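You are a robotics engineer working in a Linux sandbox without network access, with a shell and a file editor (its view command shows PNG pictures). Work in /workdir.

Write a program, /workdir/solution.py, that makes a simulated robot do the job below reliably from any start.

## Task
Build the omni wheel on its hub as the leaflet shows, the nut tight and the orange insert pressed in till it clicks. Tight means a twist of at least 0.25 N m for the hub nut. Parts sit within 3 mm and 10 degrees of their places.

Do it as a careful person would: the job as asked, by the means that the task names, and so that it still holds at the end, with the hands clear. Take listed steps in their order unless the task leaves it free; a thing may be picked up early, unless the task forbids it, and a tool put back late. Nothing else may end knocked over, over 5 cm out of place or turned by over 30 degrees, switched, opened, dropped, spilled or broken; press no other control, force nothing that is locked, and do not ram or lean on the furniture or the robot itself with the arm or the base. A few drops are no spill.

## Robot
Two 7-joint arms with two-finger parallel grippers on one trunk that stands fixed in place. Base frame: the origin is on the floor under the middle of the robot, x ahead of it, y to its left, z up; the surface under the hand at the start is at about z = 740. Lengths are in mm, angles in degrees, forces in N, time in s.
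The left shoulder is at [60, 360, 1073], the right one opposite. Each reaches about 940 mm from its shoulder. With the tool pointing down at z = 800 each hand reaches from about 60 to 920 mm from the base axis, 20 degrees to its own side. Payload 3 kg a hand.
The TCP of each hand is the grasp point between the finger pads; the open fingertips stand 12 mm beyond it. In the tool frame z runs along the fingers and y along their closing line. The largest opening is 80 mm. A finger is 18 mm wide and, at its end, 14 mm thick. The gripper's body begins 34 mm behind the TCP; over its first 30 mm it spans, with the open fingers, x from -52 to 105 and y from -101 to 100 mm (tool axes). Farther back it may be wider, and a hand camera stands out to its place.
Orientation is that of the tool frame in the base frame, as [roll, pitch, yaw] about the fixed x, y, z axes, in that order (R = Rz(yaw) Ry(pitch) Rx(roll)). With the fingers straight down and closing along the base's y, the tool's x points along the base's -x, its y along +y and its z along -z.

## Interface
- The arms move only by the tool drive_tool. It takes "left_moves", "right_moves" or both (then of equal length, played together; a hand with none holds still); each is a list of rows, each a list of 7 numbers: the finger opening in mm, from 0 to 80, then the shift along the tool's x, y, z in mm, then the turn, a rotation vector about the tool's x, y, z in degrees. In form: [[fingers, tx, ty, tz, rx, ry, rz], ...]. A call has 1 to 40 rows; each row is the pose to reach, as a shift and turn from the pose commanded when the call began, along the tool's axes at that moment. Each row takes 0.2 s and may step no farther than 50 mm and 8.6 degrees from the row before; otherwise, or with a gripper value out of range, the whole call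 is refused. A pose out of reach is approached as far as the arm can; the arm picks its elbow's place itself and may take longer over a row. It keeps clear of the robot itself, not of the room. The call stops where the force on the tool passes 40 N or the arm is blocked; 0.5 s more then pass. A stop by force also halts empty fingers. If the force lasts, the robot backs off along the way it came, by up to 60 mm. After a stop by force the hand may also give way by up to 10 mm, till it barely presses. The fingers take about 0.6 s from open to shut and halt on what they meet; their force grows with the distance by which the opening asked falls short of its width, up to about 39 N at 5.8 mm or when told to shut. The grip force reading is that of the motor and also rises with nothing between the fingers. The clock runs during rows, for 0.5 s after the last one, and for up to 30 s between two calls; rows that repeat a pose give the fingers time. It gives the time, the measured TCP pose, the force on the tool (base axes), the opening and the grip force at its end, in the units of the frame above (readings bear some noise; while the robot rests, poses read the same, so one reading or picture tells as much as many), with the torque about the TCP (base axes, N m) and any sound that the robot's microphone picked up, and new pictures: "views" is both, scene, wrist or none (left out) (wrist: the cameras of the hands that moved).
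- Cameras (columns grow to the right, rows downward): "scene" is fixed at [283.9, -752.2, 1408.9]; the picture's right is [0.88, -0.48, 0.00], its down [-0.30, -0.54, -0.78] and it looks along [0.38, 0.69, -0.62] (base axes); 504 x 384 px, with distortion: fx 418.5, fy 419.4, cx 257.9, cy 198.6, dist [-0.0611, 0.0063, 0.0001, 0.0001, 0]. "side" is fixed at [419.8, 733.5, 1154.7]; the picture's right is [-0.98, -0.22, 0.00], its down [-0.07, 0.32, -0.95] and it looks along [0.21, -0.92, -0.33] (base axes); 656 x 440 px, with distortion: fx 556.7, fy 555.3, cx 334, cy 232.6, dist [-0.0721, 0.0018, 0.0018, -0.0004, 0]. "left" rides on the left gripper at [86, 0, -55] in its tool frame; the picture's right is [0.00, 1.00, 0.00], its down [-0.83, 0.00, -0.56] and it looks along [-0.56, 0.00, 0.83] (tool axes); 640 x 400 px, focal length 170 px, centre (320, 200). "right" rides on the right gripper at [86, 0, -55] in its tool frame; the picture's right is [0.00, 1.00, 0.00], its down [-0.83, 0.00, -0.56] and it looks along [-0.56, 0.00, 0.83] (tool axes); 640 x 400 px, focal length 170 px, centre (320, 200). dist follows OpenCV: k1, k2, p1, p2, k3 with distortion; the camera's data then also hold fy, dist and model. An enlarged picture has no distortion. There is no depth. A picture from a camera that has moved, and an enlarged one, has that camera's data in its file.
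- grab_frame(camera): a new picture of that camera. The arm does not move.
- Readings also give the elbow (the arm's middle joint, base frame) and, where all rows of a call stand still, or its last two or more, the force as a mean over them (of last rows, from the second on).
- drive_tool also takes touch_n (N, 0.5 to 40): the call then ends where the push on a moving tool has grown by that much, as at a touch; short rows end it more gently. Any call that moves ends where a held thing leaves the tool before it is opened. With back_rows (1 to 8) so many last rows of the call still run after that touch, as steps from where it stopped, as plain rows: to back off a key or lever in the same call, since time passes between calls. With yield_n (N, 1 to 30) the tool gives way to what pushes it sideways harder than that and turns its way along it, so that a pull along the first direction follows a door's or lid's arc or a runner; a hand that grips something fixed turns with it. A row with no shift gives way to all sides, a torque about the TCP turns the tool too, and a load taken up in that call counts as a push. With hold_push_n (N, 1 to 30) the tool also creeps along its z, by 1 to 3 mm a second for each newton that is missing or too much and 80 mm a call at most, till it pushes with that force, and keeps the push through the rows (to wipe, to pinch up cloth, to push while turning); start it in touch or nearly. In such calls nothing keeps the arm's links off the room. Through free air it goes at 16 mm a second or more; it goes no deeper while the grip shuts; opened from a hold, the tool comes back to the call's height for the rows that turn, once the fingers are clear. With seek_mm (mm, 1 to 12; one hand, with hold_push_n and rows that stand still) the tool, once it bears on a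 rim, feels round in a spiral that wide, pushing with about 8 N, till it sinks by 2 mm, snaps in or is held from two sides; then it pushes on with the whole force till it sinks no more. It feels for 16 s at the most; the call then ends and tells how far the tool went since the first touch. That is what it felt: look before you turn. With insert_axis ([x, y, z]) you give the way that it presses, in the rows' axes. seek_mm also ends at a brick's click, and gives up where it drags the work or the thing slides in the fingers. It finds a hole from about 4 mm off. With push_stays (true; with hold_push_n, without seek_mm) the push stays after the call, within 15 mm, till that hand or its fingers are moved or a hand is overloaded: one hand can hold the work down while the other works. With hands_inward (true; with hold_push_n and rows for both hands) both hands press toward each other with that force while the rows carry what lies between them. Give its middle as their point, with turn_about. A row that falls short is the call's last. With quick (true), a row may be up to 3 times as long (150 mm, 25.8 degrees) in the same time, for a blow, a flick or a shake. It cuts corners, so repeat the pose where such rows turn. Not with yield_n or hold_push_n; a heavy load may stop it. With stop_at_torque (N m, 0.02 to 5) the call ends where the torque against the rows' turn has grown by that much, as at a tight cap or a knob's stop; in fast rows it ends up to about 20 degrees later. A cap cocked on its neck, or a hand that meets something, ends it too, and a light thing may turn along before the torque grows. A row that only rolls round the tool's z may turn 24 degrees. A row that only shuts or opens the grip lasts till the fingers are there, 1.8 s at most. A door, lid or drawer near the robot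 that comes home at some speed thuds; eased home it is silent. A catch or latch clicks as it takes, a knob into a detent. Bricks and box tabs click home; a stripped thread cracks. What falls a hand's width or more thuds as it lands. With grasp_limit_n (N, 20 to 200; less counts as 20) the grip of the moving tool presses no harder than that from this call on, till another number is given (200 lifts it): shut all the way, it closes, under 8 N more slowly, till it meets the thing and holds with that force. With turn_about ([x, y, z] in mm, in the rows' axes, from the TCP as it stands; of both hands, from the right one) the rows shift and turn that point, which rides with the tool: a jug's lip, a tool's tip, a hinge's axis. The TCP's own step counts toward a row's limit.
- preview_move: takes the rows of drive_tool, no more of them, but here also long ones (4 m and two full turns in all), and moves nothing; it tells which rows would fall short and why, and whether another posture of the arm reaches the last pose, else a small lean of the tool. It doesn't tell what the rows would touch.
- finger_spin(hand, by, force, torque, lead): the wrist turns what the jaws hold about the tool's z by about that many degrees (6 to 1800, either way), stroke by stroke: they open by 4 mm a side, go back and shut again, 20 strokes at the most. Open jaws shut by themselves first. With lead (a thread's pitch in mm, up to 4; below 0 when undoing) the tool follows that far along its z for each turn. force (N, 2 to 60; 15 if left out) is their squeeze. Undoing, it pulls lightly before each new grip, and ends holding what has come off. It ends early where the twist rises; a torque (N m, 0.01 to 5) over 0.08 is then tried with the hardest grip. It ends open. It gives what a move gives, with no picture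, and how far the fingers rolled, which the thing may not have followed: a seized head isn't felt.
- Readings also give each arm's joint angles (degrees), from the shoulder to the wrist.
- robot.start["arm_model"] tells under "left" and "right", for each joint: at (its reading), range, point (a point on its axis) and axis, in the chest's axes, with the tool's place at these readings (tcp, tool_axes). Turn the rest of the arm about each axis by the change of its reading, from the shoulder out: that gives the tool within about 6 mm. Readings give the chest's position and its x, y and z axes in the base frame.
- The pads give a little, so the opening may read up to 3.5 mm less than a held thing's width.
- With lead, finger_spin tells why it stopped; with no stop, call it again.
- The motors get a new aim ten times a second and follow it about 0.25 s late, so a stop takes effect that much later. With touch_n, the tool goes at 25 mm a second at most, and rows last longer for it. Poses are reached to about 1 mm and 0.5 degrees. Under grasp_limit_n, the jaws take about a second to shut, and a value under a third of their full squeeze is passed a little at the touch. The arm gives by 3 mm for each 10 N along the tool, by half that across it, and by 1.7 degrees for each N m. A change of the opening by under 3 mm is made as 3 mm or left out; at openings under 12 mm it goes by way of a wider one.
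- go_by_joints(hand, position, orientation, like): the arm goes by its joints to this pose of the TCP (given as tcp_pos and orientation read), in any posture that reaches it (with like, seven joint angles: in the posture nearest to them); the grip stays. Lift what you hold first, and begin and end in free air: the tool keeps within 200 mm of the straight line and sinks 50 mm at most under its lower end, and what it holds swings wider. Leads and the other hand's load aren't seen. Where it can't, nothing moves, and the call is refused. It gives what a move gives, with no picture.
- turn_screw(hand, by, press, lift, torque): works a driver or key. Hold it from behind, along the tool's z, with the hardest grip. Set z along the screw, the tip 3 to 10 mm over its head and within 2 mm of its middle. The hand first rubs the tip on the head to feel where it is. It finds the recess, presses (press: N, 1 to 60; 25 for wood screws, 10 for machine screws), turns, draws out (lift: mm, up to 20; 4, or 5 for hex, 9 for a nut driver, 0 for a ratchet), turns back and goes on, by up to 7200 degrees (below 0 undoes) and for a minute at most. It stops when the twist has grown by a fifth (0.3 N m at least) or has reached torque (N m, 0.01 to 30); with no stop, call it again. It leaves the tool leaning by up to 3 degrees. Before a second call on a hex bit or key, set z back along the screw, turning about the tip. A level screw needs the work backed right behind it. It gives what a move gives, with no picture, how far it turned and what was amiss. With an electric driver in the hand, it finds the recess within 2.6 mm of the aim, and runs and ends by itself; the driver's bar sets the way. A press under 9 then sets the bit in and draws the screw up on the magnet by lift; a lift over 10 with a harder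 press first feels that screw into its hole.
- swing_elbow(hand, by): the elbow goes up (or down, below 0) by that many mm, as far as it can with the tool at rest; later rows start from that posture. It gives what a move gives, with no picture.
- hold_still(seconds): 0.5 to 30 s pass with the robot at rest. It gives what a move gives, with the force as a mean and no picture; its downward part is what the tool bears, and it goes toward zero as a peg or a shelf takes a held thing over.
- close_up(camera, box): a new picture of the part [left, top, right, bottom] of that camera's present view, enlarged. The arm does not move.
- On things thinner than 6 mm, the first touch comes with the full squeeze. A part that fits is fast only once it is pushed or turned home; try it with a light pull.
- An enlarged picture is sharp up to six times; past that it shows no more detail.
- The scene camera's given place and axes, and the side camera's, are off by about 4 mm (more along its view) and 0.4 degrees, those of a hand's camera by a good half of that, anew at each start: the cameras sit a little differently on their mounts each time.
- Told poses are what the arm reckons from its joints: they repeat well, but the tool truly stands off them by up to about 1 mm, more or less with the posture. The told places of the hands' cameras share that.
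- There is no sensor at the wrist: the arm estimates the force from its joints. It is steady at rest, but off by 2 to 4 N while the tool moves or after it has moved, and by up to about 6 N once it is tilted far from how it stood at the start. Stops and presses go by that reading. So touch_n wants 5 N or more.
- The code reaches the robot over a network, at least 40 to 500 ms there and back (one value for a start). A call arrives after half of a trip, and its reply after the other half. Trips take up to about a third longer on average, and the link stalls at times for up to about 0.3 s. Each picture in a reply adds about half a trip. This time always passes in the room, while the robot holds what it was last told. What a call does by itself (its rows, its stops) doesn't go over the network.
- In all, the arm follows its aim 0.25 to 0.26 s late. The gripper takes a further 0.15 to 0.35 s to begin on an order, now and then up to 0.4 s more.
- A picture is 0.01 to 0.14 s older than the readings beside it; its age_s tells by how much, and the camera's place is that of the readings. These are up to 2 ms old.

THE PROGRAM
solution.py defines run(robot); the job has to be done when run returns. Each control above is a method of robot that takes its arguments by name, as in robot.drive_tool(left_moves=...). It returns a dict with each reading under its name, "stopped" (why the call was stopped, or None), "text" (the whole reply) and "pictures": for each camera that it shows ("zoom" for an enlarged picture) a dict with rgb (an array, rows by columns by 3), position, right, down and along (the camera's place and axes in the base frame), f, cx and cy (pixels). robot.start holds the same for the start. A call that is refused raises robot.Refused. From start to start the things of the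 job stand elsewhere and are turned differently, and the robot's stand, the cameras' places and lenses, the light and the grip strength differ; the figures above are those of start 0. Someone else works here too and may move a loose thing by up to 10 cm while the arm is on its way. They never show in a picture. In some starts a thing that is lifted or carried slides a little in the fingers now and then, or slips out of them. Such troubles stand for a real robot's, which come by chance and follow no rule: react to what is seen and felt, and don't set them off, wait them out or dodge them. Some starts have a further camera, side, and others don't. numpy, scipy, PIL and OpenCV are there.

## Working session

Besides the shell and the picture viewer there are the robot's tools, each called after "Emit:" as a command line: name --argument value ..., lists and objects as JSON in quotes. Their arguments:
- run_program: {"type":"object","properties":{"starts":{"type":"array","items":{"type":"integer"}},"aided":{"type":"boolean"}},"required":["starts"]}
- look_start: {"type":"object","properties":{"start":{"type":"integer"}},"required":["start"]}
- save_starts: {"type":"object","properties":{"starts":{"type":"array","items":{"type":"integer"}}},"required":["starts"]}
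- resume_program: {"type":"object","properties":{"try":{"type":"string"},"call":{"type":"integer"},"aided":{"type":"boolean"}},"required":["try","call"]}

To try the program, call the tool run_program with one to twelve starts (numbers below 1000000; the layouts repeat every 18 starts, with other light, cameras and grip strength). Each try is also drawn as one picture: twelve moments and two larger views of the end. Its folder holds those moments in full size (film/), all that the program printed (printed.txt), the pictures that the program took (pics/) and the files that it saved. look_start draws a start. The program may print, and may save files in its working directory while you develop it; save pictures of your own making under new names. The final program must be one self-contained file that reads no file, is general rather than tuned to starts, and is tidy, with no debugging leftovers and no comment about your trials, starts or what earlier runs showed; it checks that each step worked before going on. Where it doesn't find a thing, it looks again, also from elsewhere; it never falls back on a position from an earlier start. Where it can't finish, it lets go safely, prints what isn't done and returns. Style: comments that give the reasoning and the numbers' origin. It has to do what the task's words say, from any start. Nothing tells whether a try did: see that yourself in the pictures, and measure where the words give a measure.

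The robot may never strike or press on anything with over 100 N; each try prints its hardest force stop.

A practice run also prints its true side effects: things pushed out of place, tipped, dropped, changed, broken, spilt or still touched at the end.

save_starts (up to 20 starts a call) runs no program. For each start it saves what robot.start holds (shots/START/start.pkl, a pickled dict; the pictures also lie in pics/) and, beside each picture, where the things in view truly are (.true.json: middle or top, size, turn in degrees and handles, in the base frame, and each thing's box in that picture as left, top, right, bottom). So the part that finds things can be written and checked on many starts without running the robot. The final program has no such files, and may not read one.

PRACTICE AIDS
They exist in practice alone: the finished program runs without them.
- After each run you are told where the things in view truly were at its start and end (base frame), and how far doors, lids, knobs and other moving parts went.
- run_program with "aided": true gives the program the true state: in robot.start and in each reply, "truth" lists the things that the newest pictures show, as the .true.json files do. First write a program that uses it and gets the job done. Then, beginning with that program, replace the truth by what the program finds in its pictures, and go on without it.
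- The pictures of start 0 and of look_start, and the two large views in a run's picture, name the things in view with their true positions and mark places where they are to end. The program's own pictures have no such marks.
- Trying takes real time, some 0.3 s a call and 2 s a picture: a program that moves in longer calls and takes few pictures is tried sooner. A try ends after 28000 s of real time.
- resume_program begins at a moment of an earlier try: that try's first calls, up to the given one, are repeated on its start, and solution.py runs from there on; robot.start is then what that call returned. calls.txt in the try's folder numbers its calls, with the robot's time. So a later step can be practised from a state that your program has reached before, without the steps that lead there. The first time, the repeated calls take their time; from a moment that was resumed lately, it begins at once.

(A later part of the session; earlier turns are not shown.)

View /workdir/w/m.png

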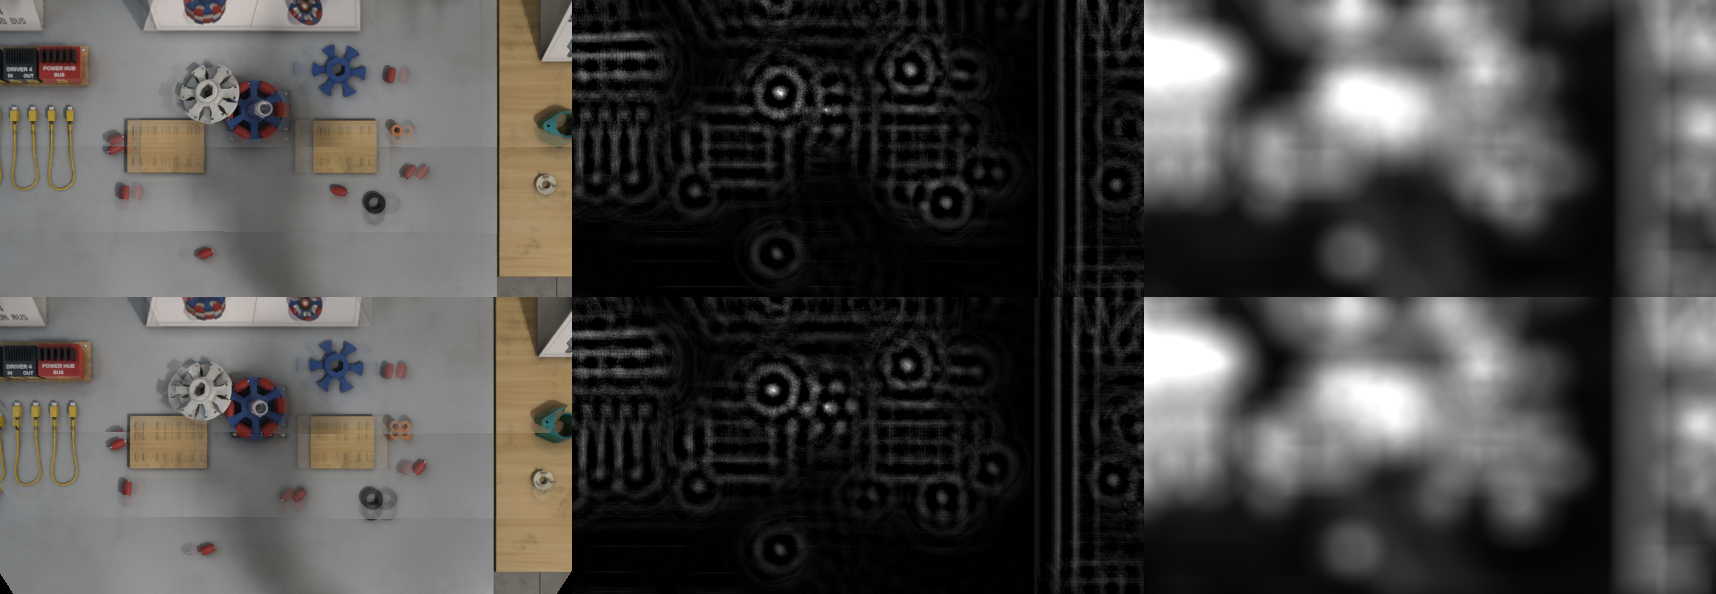

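```bash
cd /workdir && wc -l src/*.py && cat src/a_head.py src/b_shapes.py src/c_vision.py
```

```text
  138 src/a_head.py
  172 src/b_shapes.py
  289 src/c_vision.py
  177 src/d_arm.py
  233 src/e_plan.py
  673 src/f_job.py
 1682 total
"""Build the omni wheel on its hub, in the leaflet's order.

Six rollers go into the blue bottom plate, then the white middle plate, six
more rollers, the blue top plate, the nut (tightened) and the orange insert
(pressed in till it clicks).

The hand cameras find the parts by fitting their known outlines to the edges in
the pictures.  Every grip is planned against a height map of the table and a
model of the hand.  Before a part goes in, it and its place are measured in the
same pictures, so that errors of the camera's mount and of the arm cancel.

Lengths are in mm, angles in degrees, forces in N.  A pose is a 4 x 4 matrix.
"""
import collections
import contextlib
import dataclasses
import functools
import itertools
import math

import cv2
import numpy as np
from scipy.ndimage import gaussian_filter1d, map_coordinates
from scipy.spatial.transform import Rotation

TIGHT = 0.25    # N m, the twist that the task asks of the nut
PATIENCE = 6    # mishaps at one and the same part, before the program gives up

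X, Y, Z = np.eye(3)


class Trouble(Exception):
    """A step did not work out; the message tells what was seen or felt."""


class Outdated(Exception):
    """A close look has corrected a part's pose so much that its grip must be planned anew."""


# ------------------------------------------------------------------ geometry

def turn(vector):
    """The rotation matrix of a rotation vector in degrees."""
    return cv2.Rodrigues(np.radians(np.asarray(vector, float)))[0]


def turn_vector(rotation):
    return Rotation.from_matrix(rotation).as_rotvec(degrees=True)


def pose(position=(0, 0, 0), rotation=np.eye(3)):
    matrix = np.eye(4)
    matrix[:3, :3], matrix[:3, 3] = rotation, position
    return matrix


def upright(position, yaw=0.0):
    return pose(position, turn(Z * yaw))


def spun(yaw):
    return upright((0, 0, 0), yaw)


def shifted(frame, shift):
    """The same frame, moved along the base's axes."""
    return pose(frame[:3, 3] + shift, frame[:3, :3])


def turned_about(frame, point, vector):
    return pose(point, turn(vector)) @ shifted(frame, -point)


def inverse(frame):
    return pose(-frame[:3, :3].T @ frame[:3, 3], frame[:3, :3].T)


def place(frame, points):
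    return points @ frame[:3, :3].T + frame[:3, 3]


def unit(vectors):
    return vectors / np.sqrt(dot(vectors, vectors) + 1e-18)


def dot(a, b):
    return (a * b).sum(-1, keepdims=True)


def heading(vector):
    return math.degrees(math.atan2(vector[1], vector[0]))


def wrap(angle, period=360.0):
    return (angle + period / 2) % period - period / 2


def apart(a, b):
    """The level distance between two poses."""
    return float(np.linalg.norm(a[:2, 3] - b[:2, 3]))


def angle_between(a, b):
    cosine = (np.sum(a[:3, :3] * b[:3, :3]) - 1) / 2
    return math.degrees(math.acos(min(1.0, max(-1.0, cosine))))


def straight(start, goal, step=30.0):
    """Poses on the straight way to a goal that is turned by less than a quarter turn."""
    shift, rotation = goal[:3, 3] - start[:3, 3], turn_vector(goal[:3, :3] @ start[:3, :3].T)
    steps = math.ceil(max(np.linalg.norm(shift) / step, np.linalg.norm(rotation) / 6, 1))
    return [pose(start[:3, 3] + shift * k, turn(rotation * k) @ start[:3, :3])
            for k in np.arange(1, steps + 1) / steps]


def tilt_of(frame):
    return math.degrees(math.acos(min(1.0, frame[2, 2])))


def around(degrees):
    """Level unit vectors with these headings."""
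    angles = np.radians(degrees)
    return np.stack([np.cos(angles), np.sin(angles), np.zeros_like(angles)], -1)


DOWN = np.diag([-1.0, 1.0, -1.0])   # fingers down, camera on the robot's side


def pointing_down(position, yaw=0.0, lean=(0, 0, 0)):
    """A tool pose: fingers down, turned by yaw, then leaned by a level rotation vector."""
    return pose(position, turn(lean) @ turn(Z * yaw) @ DOWN)


def yaw_and_lean(tool):
    """The inverse of pointing_down."""
    axis = np.cross(-Z, tool[:3, 2])
    lean = unit(axis) * math.degrees(math.atan2(np.linalg.norm(axis), -tool[2, 2]))
    return heading(-turn(-lean) @ tool[:3, 0]), lean


# -------------------------------------------------------------------- shapes
# The parts' sizes were measured in enlarged pictures, to about 0.1 mm.

SIXTHS = np.arange(6) * 60.0
STAR_RADIUS = 60.35
SEAT_RADIUS = 51.7      # of the notches that take a roller's pins
SEAT_DEPTH = 2.8        # a seated roller's axis under its plate's top
HUB_HEIGHT = 33.3       # the bottom plate's top over the table
HEX_TOP, THREAD_TOP = 39.6, 49.0    # over the bottom plate's top


def circle(radius):
    return radius * around(np.arange(0, 360, 7.5))[:, :2]


def hexagon(across_flats):
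    """With a flat that faces along x."""
    return across_flats / math.sqrt(3) * around(SIXTHS + 30)[:, :2]


def star(gap_heading):
    """A plate's outline: six gaps, 31.3 mm wide where a roller lies, narrower inside."""
    half = [(math.sqrt(STAR_RADIUS ** 2 - 15.67 ** 2), 15.67), (41.0, 15.67), (27.0, 8.46)]
    gap = [(x, -y) for x, y in half] + half[::-1]
    sector = np.vstack([gap, STAR_RADIUS * around(np.linspace(21, 39, 4))[:, :2]])
    return np.vstack([sector @ turn(Z * (gap_heading + a))[:2, :2].T for a in SIXTHS])


def along_outline(polygon, spacing):
    """Evenly spaced points on a closed polygon, and its directions there."""
    sides = np.roll(polygon, -1, 0) - polygon
    lengths = np.linalg.norm(sides, axis=1)
    ends = np.cumsum(lengths)
    at = np.arange(spacing / 2, ends[-1], spacing)
    side = np.searchsorted(ends, at)
    directions = sides[side] / lengths[side, None]
    return polygon[side] + directions * (at - ends[side] + lengths[side])[:, None], directions


def at_height(points, z):
    return np.column_stack([points, np.broadcast_to(z, len(points))])


def fill(image, polygon, value):
    """Fill a polygon given as (row, column), to a sixteenth of a cell."""
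    cv2.fillPoly(image, [np.round(polygon[:, ::-1] * 16).astype(np.int32)], float(value), shift=4)


class Prisms:
    """A part made of upright prisms (outline, bottom, top), listed upward, and a hole.

    tint: the weights of red, green and blue that set it off from its surroundings.
    rims: outlines whose top edge is followed all round.  Of the others only the
    silhouette is used, where the tint tells inside from outside.
    rough: how far a true edge may lie off the outline.
    """
    CELL, HALF = 0.5, 64.0

    def __init__(self, name, colour, tint, prisms, hole, period, rims=(), spacing=2.0, rough=0.4):
        self.name, self.colour, self.tint, self.period = name, colour, np.array(tint, float), period
        self.rough = rough
        self.bottom, self.top = prisms[0][1], prisms[-1][2]
        self.radius = max(np.linalg.norm(outline, axis=1).max() for outline, _, _ in prisms)
        self.low, self.high = np.full((2, 257, 257), np.nan, np.float32)
        for (outline, _, top), (upper, bottom, _) in zip(prisms, prisms[::-1]):
            fill(self.high, (outline + self.HALF) / self.CELL, top)
            fill(self.low, (upper + self.HALF) / self.CELL, bottom)
        fill(self.high, (hole + self.HALF) / self.CELL, np.nan)
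        walls = list(prisms) + [(hole[::-1], self.bottom, self.top)]
        rings = []
        for index, (outline, bottom, top) in enumerate(walls):
            points, directions = along_outline(outline, spacing)
            rings.append(np.column_stack([points, directions,
                                          np.tile([bottom, top, index in rims], (len(points), 1))]))
        self.rings = np.vstack(rings)
        self.rims_only = colour == "white"
        solid = ~np.isnan(self.high)
        xy = np.argwhere(solid) * self.CELL - self.HALF
        self.cloud = np.vstack([at_height(xy, self.high[solid]), at_height(xy, self.low[solid])]
                               + [at_height(along_outline(outline, 0.7)[0], z)
                                  for outline, bottom, top in prisms for z in np.arange(bottom, top, 1.0)])

    def blocks(self, points, eye, behind):
        """Whether the sight lines to these points meet the part (also behind them, if asked)."""
        first = np.full(len(points), self.bottom) if behind else points[:, 2] + 0.5
        z = first[:, None] + (self.top - first[:, None]) * np.linspace(0.02, 0.98, 20)
        rays = (eye - points)[:, :2] / np.maximum(eye[2] - points[:, 2:], 1.0)
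        xy = points[:, None, :2] + (z - points[:, 2:])[..., None] * rays[:, None]
        i, j = np.clip(np.round((xy + self.HALF) / self.CELL).astype(int), 0, 256).transpose(2, 0, 1)
        return ((z > self.low[i, j]) & (z < self.high[i, j])).any(1)

    def edges(self, eye, with_rims=True):
        """Edge points seen from the eye, their tangents and their outward normals."""
        xy, (bottom, top, rim) = self.rings[:, :2], self.rings[:, 4:].T
        tangents = at_height(self.rings[:, 2:4], 0.0)
        normals = np.cross(tangents, Z)
        rim = rim > 0
        facing = ((eye[:2] - xy) * normals[:, :2]).sum(1) > 0
        points = at_height(xy, np.where(facing & ~rim, bottom, top))
        seen = rim & ~self.blocks(points + Z * 0.2, eye, False) & with_rims
        if not self.rims_only:
            seen |= ~rim & ~self.blocks(points + normals, eye, True)
        return points[seen], tangents[seen], normals[seen]


class Barrel:
    """A roller along x: a parabolic barrel with a pin at each end."""
    name, colour, tint, period = "roller", "red", np.array([1.0, -1.0, 0.0]), 180
    HALF_LENGTH, MIDDLE, END, PIN_TIP, PIN = 15.0, 10.0, 8.15, 20.0, 1.6
    bottom, top, radius, rims_only, rough = -MIDDLE, MIDDLE, PIN_TIP, False, 0.4

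    def __init__(self):
        x, angle = (grid.ravel() for grid in np.meshgrid(np.linspace(-20, 20, 81), np.arange(0, 360, 3.0)))
        radius = np.where(abs(x) > self.HALF_LENGTH, self.PIN, self.girth(x))
        self.cloud = np.column_stack([x, radius[:, None] * around(angle)[:, :2]])

    def girth(self, x):
        return self.MIDDLE - (self.MIDDLE - self.END) * (x / self.HALF_LENGTH) ** 2

    def edges(self, eye, with_rims=True):
        """The silhouette: where sight lines graze the barrel, and parts of the two end circles."""
        bend = 2 * (self.MIDDLE - self.END) / self.HALF_LENGTH ** 2
        x = np.linspace(-0.92, 0.92, 19) * self.HALF_LENGTH
        cosine = (self.girth(x) - bend * x * (eye[0] - x)) / math.hypot(eye[1], eye[2])
        x, spread = x[abs(cosine) < 1], np.degrees(np.arccos(cosine[abs(cosine) < 1]))
        x = np.tile(x, 2)
        radial = around(heading(eye[1:]) + np.concatenate([spread, -spread]))[:, :2]
        points = [np.column_stack([x, self.girth(x)[:, None] * radial])]
        normals = [np.column_stack([bend * x, radial])]
        tangents = [np.cross(normals[0], points[0] - eye)]
        ring = np.roll(around(np.arange(0, 360, 10.0)), 1, 1)
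        for end in (-1, 1):
            rim = self.END * ring + X * end * self.HALF_LENGTH
            side = ring + X * end * bend * self.HALF_LENGTH
            seen = (((eye - rim) * side).sum(1) > 0) != (end * eye[0] > self.HALF_LENGTH)
            points.append(rim[seen])
            normals.append(side[seen] + X * end)
            tangents.append(np.cross(X, ring[seen]))
        return np.vstack(points), unit(np.vstack(tangents)), unit(np.vstack(normals))


# All frames have x through a flat of the hub's hexagon when the part is in its place.
# The bottom plate's frame, the wheel's frame, lies in its top; the others' in their undersides.
BLUE, ORANGE, GREY = (-1, 0, 1), (1, 0, -1), np.full(3, 1 / 3)
BOTTOM_PLATE = Prisms("bottom plate", "blue", BLUE, [(star(0), -13, 0)], circle(0.1), 60)
WHITE_PLATE = Prisms("white plate", "white", GREY, [(star(0), 0, 9), (star(30), 9, 22), (circle(21), 22, 31)],
                     hexagon(28.8), 60, rims=(1, 2, 3))
TOP_PLATE = Prisms("top plate", "blue", BLUE, [(star(30), 0, 9), (circle(26), 9, 18)], hexagon(28.8), 60)
NUT = Prisms("nut", "dark", -GREY, [(circle(23.7), 0, 11)], circle(13.3), None, rough=0.8)     # it is knurled
INSERT = Prisms("insert", "orange", ORANGE, [(circle(8.95), 0, 6.95), (circle(12.33), 6.95, 18.3)], hexagon(13), 60,
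                rims=(2,), spacing=1.2)
HUB = Prisms("hub", "white", GREY, [(hexagon(28), 0, HEX_TOP), (circle(12), HEX_TOP, THREAD_TOP)], circle(9.1),
             None, rims=(1, 2), spacing=1.0)
ROLLER = Barrel()
# How high each part's frame stands over the wheel's frame when it is in its place.
LEVEL = {WHITE_PLATE: 0.0, TOP_PLATE: 22.0, NUT: 40.0, INSERT: THREAD_TOP - 6.5}


def finger_boxes(narrow, wide):
    """The room that the fingers take between two openings, as boxes (low corner, high
    corner) in the tool frame.  Behind the pads they flare outward by 12 mm."""
    steps = [(9, 14, -6.5, 12), (10, 19, -13, -6.5), (10, 23, -19, -13), (10, 27, -34, -19)]
    finger = np.array([[(-x, narrow / 2, back), (x, wide / 2 + y, front)] for x, y, back, front in steps])
    return np.vstack([finger, np.sort(finger * [1, -1, 1], 1)])


# The palm, its wider back, the plug's housing, the camera, its rod, and the wrist.
BODY_BOXES = np.array([[(-22, -101, -64), (22, 101, -34)], [(-32, -103, -105), (32, 103, -64)],
                       [(-52, -17, -100), (-18, 17, -40)], [(70, -18, -80), (108, 18, -40)],
                       [(20, -8, -95), (70, 8, -58)], [(-48, -48, -160), (48, 48, -100)]], float)


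# -------------------------------------------------------------------- vision

# Colours as (log red/green, log green/blue) where the table is neutral, and how far
# from that a pixel may lie.  The wooden trays read (0.2, 0.35), yellow cables (0.2, 1.2).
CHROMA = {"red": (0.9, 0.05, 0.4), "blue": (-0.35, -0.48, 0.33), "white": (0.0, 0.0, 0.25)}
CELL = 2.0      # of the plan views in which parts are sought
SEEN = 0.45     # a true part scores 0.6 to 1, anything else mostly under 0.4


def white_gains(views):
    """Most of a survey's pixels show the grey table: find the gains that make it neutral."""
    pixels = np.vstack([view.rgb[::8, ::8].reshape(-1, 3) for view in views]) + 1.0
    cast = np.log(pixels / pixels[:, 1:2])
    usual = np.median(cast, 0)
    for _ in range(3):
        usual = np.median(cast[abs(cast - usual).max(1) < 0.08], 0)
    return np.exp(-usual)


def chroma(colours):
    logs = np.log(colours + 0.05)
    return logs[..., 0] - logs[..., 1], logs[..., 1] - logs[..., 2]


def likeness(colours, colour):
    """From 0 to 1: how much each pixel looks like that colour."""
    if colour == "dark":    # the nut reads 0.1 to 0.3 of the table, shadows over 0.45
        return np.clip((0.5 - colours.max(-1)) / 0.2, 0, 1)
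    if colour == "orange":  # by its hue, which a gloss doesn't change: 0.57 to 0.75, wood 0.45, red 0.95
        red, green, blue = np.moveaxis(colours, -1, 0)
        hue = (red - green) / np.maximum(red - blue, 1e-3)
        return np.clip((0.18 - abs(hue - 0.66)) / 0.06, 0, 1) * (blue < 0.65 * red)
    a, b, spread = CHROMA[colour]
    red, yellow = chroma(colours)
    return np.clip(2.5 - 2 * np.hypot(red - a, yellow - b) / spread, 0, 1)


class View:
    """One picture of a hand camera, with the state of that hand."""

    def __init__(self, picture, arm):
        self.rgb, self.arm = picture["rgb"], arm
        self.focal, self.centre = picture["f"], np.array([picture["cx"], picture["cy"]])
        left, _, right = np.linalg.svd(np.column_stack([picture[k] for k in ("right", "down", "along")]))
        self.told = pose(picture["position"], left @ right)
        self.tool, self.width = arm.pose, arm.width
        self.hub = None     # its pose, where it may hide the part that is measured

    @property
    def camera(self):
        return self.told @ self.arm.mount

    def colours(self):
        """White balanced, and scaled so that the table reads about 1."""
        image = self.rgb * self.arm.white.astype(np.float32)
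        return image / np.float32(max(np.percentile(image[::4, ::4, 1], 60), 20))

    def project(self, points):
        """Pixel places of points in the camera's frame; (0, 0) is the first pixel's middle."""
        return self.focal * points[..., :2] / np.maximum(points[..., 2:], 1.0) + self.centre - 0.5

    def within(self, pixels, margin):
        return ((pixels > margin) & (pixels < np.array(self.rgb.shape[1::-1]) - 1 - margin)).all(-1)

    def shows(self, points, margin=3.0):
        """Which points (base frame) lie in the picture and are not behind the hand or the hub."""
        pixels = self.project(place(inverse(self.camera), points))
        shown = self.within(pixels, margin)
        # The hand comes into the picture from 14 degrees under the camera's axis.
        low_down = shown & (pixels[..., 1] > self.centre[1] + 0.25 * self.focal)
        to_tool = inverse(self.tool)
        eye = place(to_tool, self.camera[:3, 3])
        rays = place(to_tool, points[low_down]) - eye + 1e-9
        free = np.ones(len(rays), bool)
        for box in [*finger_boxes(self.width, self.width), BODY_BOXES[0]]:
            low, high = (box[0] - eye) / rays, (box[1] - eye) / rays
            enter, leave = np.minimum(low, high).max(-1), np.maximum(low, high).min(-1)
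            free &= (enter > leave) | (enter > 1) | (leave < 0)
        shown[low_down] = free
        if self.hub is not None:
            to_hub = inverse(self.hub)
            shown[shown] = ~HUB.blocks(place(to_hub, points[shown]), place(to_hub, self.camera[:3, 3]), False)
        return shown

    def plan(self, grid):
        """The picture resampled on a grid of points, and a weight that favours looking straight down."""
        rays = grid - self.camera[:3, 3]
        lengths = np.linalg.norm(rays, axis=-1)
        image = cv2.GaussianBlur(self.colours, (0, 0), 0.3 * CELL * self.focal / lengths.min())
        pixels = self.project(place(inverse(self.camera), grid)).astype(np.float32)
        return cv2.remap(image, pixels, None, cv2.INTER_LINEAR), self.shows(grid) * (rays[..., 2] / lengths) ** 12


def level_grid(low, high, z):
    x, y = np.meshgrid(np.arange(low[0], high[0], CELL), np.arange(low[1], high[1], CELL), indexing="ij")
    return np.stack([x, y, np.full_like(x, z)], -1)


def blend(views, grid, measure):
    """The weighted mean over the views of a measure taken in each one's plan."""
    total, weights = 0.0, 1e-9
    for view in views:
        image, weight = view.plan(grid)
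        total, weights = total + np.atleast_3d(measure(image)) * weight[..., None], weights + weight
    return (total / weights[..., None]).astype(np.float32)


def edge_directions(image):
    """Edges as vectors of twice their angle, so that it doesn't matter which side is brighter."""
    logs = np.log(image.mean(-1) + 0.05)
    along_x, along_y = np.gradient(logs)
    return np.dstack([along_x ** 2 - along_y ** 2, 2 * along_x * along_y]) / (
        along_x ** 2 + along_y ** 2 + 0.03 ** 2)[..., None]


def template(shape, yaw):
    """What the part should look like in a plan view; it scores 1 on a perfect match."""
    half = int(shape.radius / CELL) + 5
    frame = upright([half * CELL, half * CELL, 0], yaw)
    if shape.rims_only:
        points, _, normals = shape.edges(Z * 1e4)
        normals = normals @ frame[:3, :3].T
        kernel = np.zeros((2 * half + 1, 2 * half + 1, 2), np.float32)
        np.add.at(kernel, tuple(np.round(place(frame, points)[:, :2] / CELL).astype(int).T),
                  around(2 * np.degrees(np.arctan2(normals[:, 1], normals[:, 0])))[:, :2] / len(points))
        return kernel
    inside = np.zeros((2 * half + 1, 2 * half + 1), np.uint8)
    cloud = shape.cloud[abs(shape.cloud[:, 0]) <= ROLLER.HALF_LENGTH] if shape is ROLLER else shape.cloud
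    inside[tuple(np.round(place(frame, cloud[::3] * [0.95, 0.95, 1])[:, :2] / CELL).astype(int).T)] = 1
    rim = cv2.dilate(inside, disc(4)) - cv2.dilate(inside, disc(1))
    return (inside / inside.sum() - rim / rim.sum()).astype(np.float32)


def disc(radius):
    return cv2.getStructuringElement(cv2.MORPH_ELLIPSE, (2 * radius + 1,) * 2)


def search(views, shape, low, high, z, count):
    """Rough poses, best first, of such a part whose frame stands at height z within a rectangle."""
    margin = shape.radius + 6 * CELL
    seen_at = z + (22.0 if shape.rims_only else (shape.bottom + shape.top) / 2)    # the white star's top
    grid = level_grid(np.subtract(low, margin), np.add(high, margin), seen_at)
    evidence = blend(views, grid, edge_directions if shape.rims_only
                     else lambda image: likeness(image, shape.colour))
    yaws = [0.0] if shape in (NUT, INSERT) else np.linspace(0, shape.period, 15, endpoint=False)
    kernels = [template(shape, yaw) for yaw in yaws]
    scores = np.array([cv2.matchTemplate(evidence, kernel, cv2.TM_CCORR) for kernel in kernels])
    best, half, found = scores.max(0), len(kernels[0]) // 2, []
    while len(found) < count and best.max() > 0.3:
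        i, j = np.unravel_index(best.argmax(), best.shape)
        found.append(upright([*grid[i + half, j + half, :2], z], yaws[scores[:, i, j].argmax()]))
        cv2.circle(best, (int(j), int(i)), int(0.8 * shape.radius / CELL), 0, -1)
    return found


def match_edges(view, image, shape, frame, reach):
    """Seek the part's edges up to reach mm across where its pose puts them.

    Gives the offsets found (pixels), how they change with a small shift and turn of the
    part and of the camera, the pixels to a mm, and how many edge points were in view.
    """
    to_camera = inverse(view.camera) @ frame
    points, tangents, normals = shape.edges(inverse(to_camera)[:3, 3])
    scale = view.focal / max(to_camera[2, 3], 30.0)
    width = max(reach * scale, 2.0)
    shown = view.shows(place(frame, points), width + 2)
    points, tangents, normals = points[shown], tangents[shown], normals[shown]
    seen = place(to_camera, points)
    pixels = view.project(seen)
    along = unit(view.project(place(to_camera, points + 0.01 * tangents)) - pixels)
    across = along[:, ::-1] * [1, -1]
    outward = view.project(place(to_camera, points + 0.01 * normals)) - pixels
    across *= np.where((across * outward).sum(1) < 0, -1, 1)[:, None]

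    step = max(0.5, width / 16)
    offsets = step * np.arange(-int(width / step) - 4, int(width / step) + 5)
    spots = (pixels[:, None, None] + offsets[:, None, None] * across[:, None, None]
             + np.array([-1.0, 0.0, 1.0])[:, None] * along[:, None, None])
    profiles = map_coordinates(image, [spots[..., 1], spots[..., 0]], order=1, mode="nearest").mean(2)
    falls = -gaussian_filter1d(profiles, 1.6, axis=1, order=1)
    if shape.rims_only:     # white on grey may be lit either way
        falls = abs(falls)
    elif shape is NUT:      # its top may shine
        falls = np.maximum(falls, -0.5 * falls)
    # Of two like edges, take the nearer.
    peak = (falls * (1 - 0.4 * (offsets / width) ** 2))[:, 4:-4].argmax(1) + 4
    rows = np.arange(len(peak))
    peak += falls[rows[:, None], peak[:, None] + [-1, 0, 1]].argmax(1) - 1
    before, top, after = (falls[rows, peak + k] for k in (-1, 0, 1))
    found = (top >= before) & (top >= after) & (top > 0.008)    # a step of about 3 % of the table's level
    vertex = 0.5 * (before - after) / np.minimum(before - 2 * top + after, -1e-9)   # of a parabola through the three
    offset = offsets[peak] + step * np.clip(vertex, -1, 1)

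    slope = np.column_stack([across, -(across * seen[:, :2]).sum(1) / seen[:, 2]]) * view.focal / seen[:, 2:]
    local = slope @ to_camera[:3, :3]
    by_part = np.hstack([local, np.radians(np.cross(points, local))])
    by_camera = -np.hstack([slope, np.radians(np.cross(seen, slope))])
    return offset[found], np.hstack([by_part, by_camera])[found], np.full(found.sum(), scale), len(points)


def small_move(vector):
    return pose(vector[:3], turn(vector[3:]))


def fit(views, shape, frame, leeway, reach=5.0, mount_leeway=(1e-4,) * 6):
    """Move a pose till the part's edges lie on those in the pictures.

    leeway: how far it is expected to be off, along and about its own axes.  With a
    mount_leeway, the place of the (one) camera on its hand is corrected as well.
    Gives the pose and the share of the visible edge points that lie on an edge.
    """
    images = [view.colours @ shape.tint.astype(np.float32) for view in views]
    stiffness = np.diag(1 / np.concatenate([leeway, mount_leeway]) ** 2)
    moved, share = np.zeros(12), 0.0
    for window in np.geomspace(reach, 0.5, 6):
        matches = [match_edges(view, image, shape, frame, window) for view, image in zip(views, images)]
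        offsets, slopes, scales = (np.concatenate([match[k] for match in matches]) for k in range(3))
        if len(offsets) < 12:
            return frame, 0.0
        move, tolerance = np.zeros(12), np.maximum(window * scales / 4, 0.6)
        for softer in (3, 2, 1, 1):     # Cauchy weights, so that stray edges count little
            weights = 1 / (1 + ((offsets - slopes @ move) / (softer * tolerance)) ** 2) / tolerance ** 2
            move = np.linalg.solve((slopes.T * weights) @ slopes + stiffness,
                                   (slopes.T * weights) @ offsets - stiffness @ moved)
        frame, moved = frame @ small_move(move[:6]), moved + move
        if mount_leeway[0] > 0.01:
            views[0].arm.mount = views[0].arm.mount @ small_move(move[6:])
        on_edge = abs(offsets - slopes @ move) < np.maximum(shape.rough * scales, 1.2)
        share = on_edge.sum() / sum(match[3] for match in matches)
    return frame, share


def best_fit(results):
    return max(results, key=lambda result: result[1])


def coloured(view, shape, frame):
    """For each edge point in view: whether the colour just inside is the part's, and just outside is not."""
    to_camera = inverse(view.camera) @ frame
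    points, _, normals = shape.edges(inverse(to_camera)[:3, 3], with_rims=shape.rims_only)
    shown = view.shows(place(frame, points), 8)
    if not shown.any():
        return np.zeros(1)
    pixels = view.project(place(to_camera, points[shown]))
    outward = unit(view.project(place(to_camera, (points + 0.01 * normals)[shown])) - pixels)
    outward *= 2.5 * view.focal / to_camera[2, 3]
    inside, outside = (likeness(cv2.remap(view.colours, (pixels + side * outward)[None].astype(np.float32), None,
                                          cv2.INTER_LINEAR)[0], shape.colour) for side in (-1, 1))
    return inside if shape.rims_only else inside - outside


def refine(views, shape, frame, leeway, reach=6.0, known=False):
    """fit, from several first guesses where a turn is too fine for the search to tell.

    The second value is a score from 0 to 1 of both edges and colour.  For a part that
    is known to be there, edges alone count: from near, a gloss may hide its colour.
    """
    turns = (0, 20, -20) if shape is INSERT and not known else (0,)
    frame, share = best_fit(fit(views, shape, frame @ spun(by), leeway, reach) for by in turns)
    colour = 1 if known else np.concatenate([coloured(view, shape, frame) for view in views]).mean()
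    return frame, min(share, colour + 0.1)


def lying_leeway(shape, height, tilt):
    """How far a loose part may be from a guess.  A roller shows no turn about its x, the nut none about its z."""
    return 6, 6, height, 1e-3 if shape is ROLLER else tilt, tilt, 10 if shape.period else 1e-3


def levelled(frame):
    """A small tilt is an error of sight: a part on the table lies flat."""
    return upright(frame[:3, 3], heading(frame[:3, 0])) if tilt_of(frame) < 4 else frame


def find(views, shape, low, high, z, count, tilts=(0,)):
    """(pose, score) of the parts of that shape within a rectangle, best first."""
    found = []
    for guess in search(views, shape, low, high, z, count):
        near = [view for view in views if view.within(view.project((inverse(view.camera) @ guess)[:3, 3]), 20)]
        near = sorted(near, key=lambda view: apart(view.camera, guess))[:3]
        found += [refine(near, shape, guess @ pose(rotation=turn(Y * tilt)),
                         lying_leeway(shape, 15, 10 if tilt else 1.5), 7.0) for tilt in tilts if near]
    distinct = []
    for frame, score in sorted(found, key=lambda result: -result[1]):
        if score > SEEN and all(np.linalg.norm(frame[:3, 3] - other[:3, 3]) > 12 for other, _ in distinct):
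            distinct.append((levelled(frame), score))
    return distinct
```

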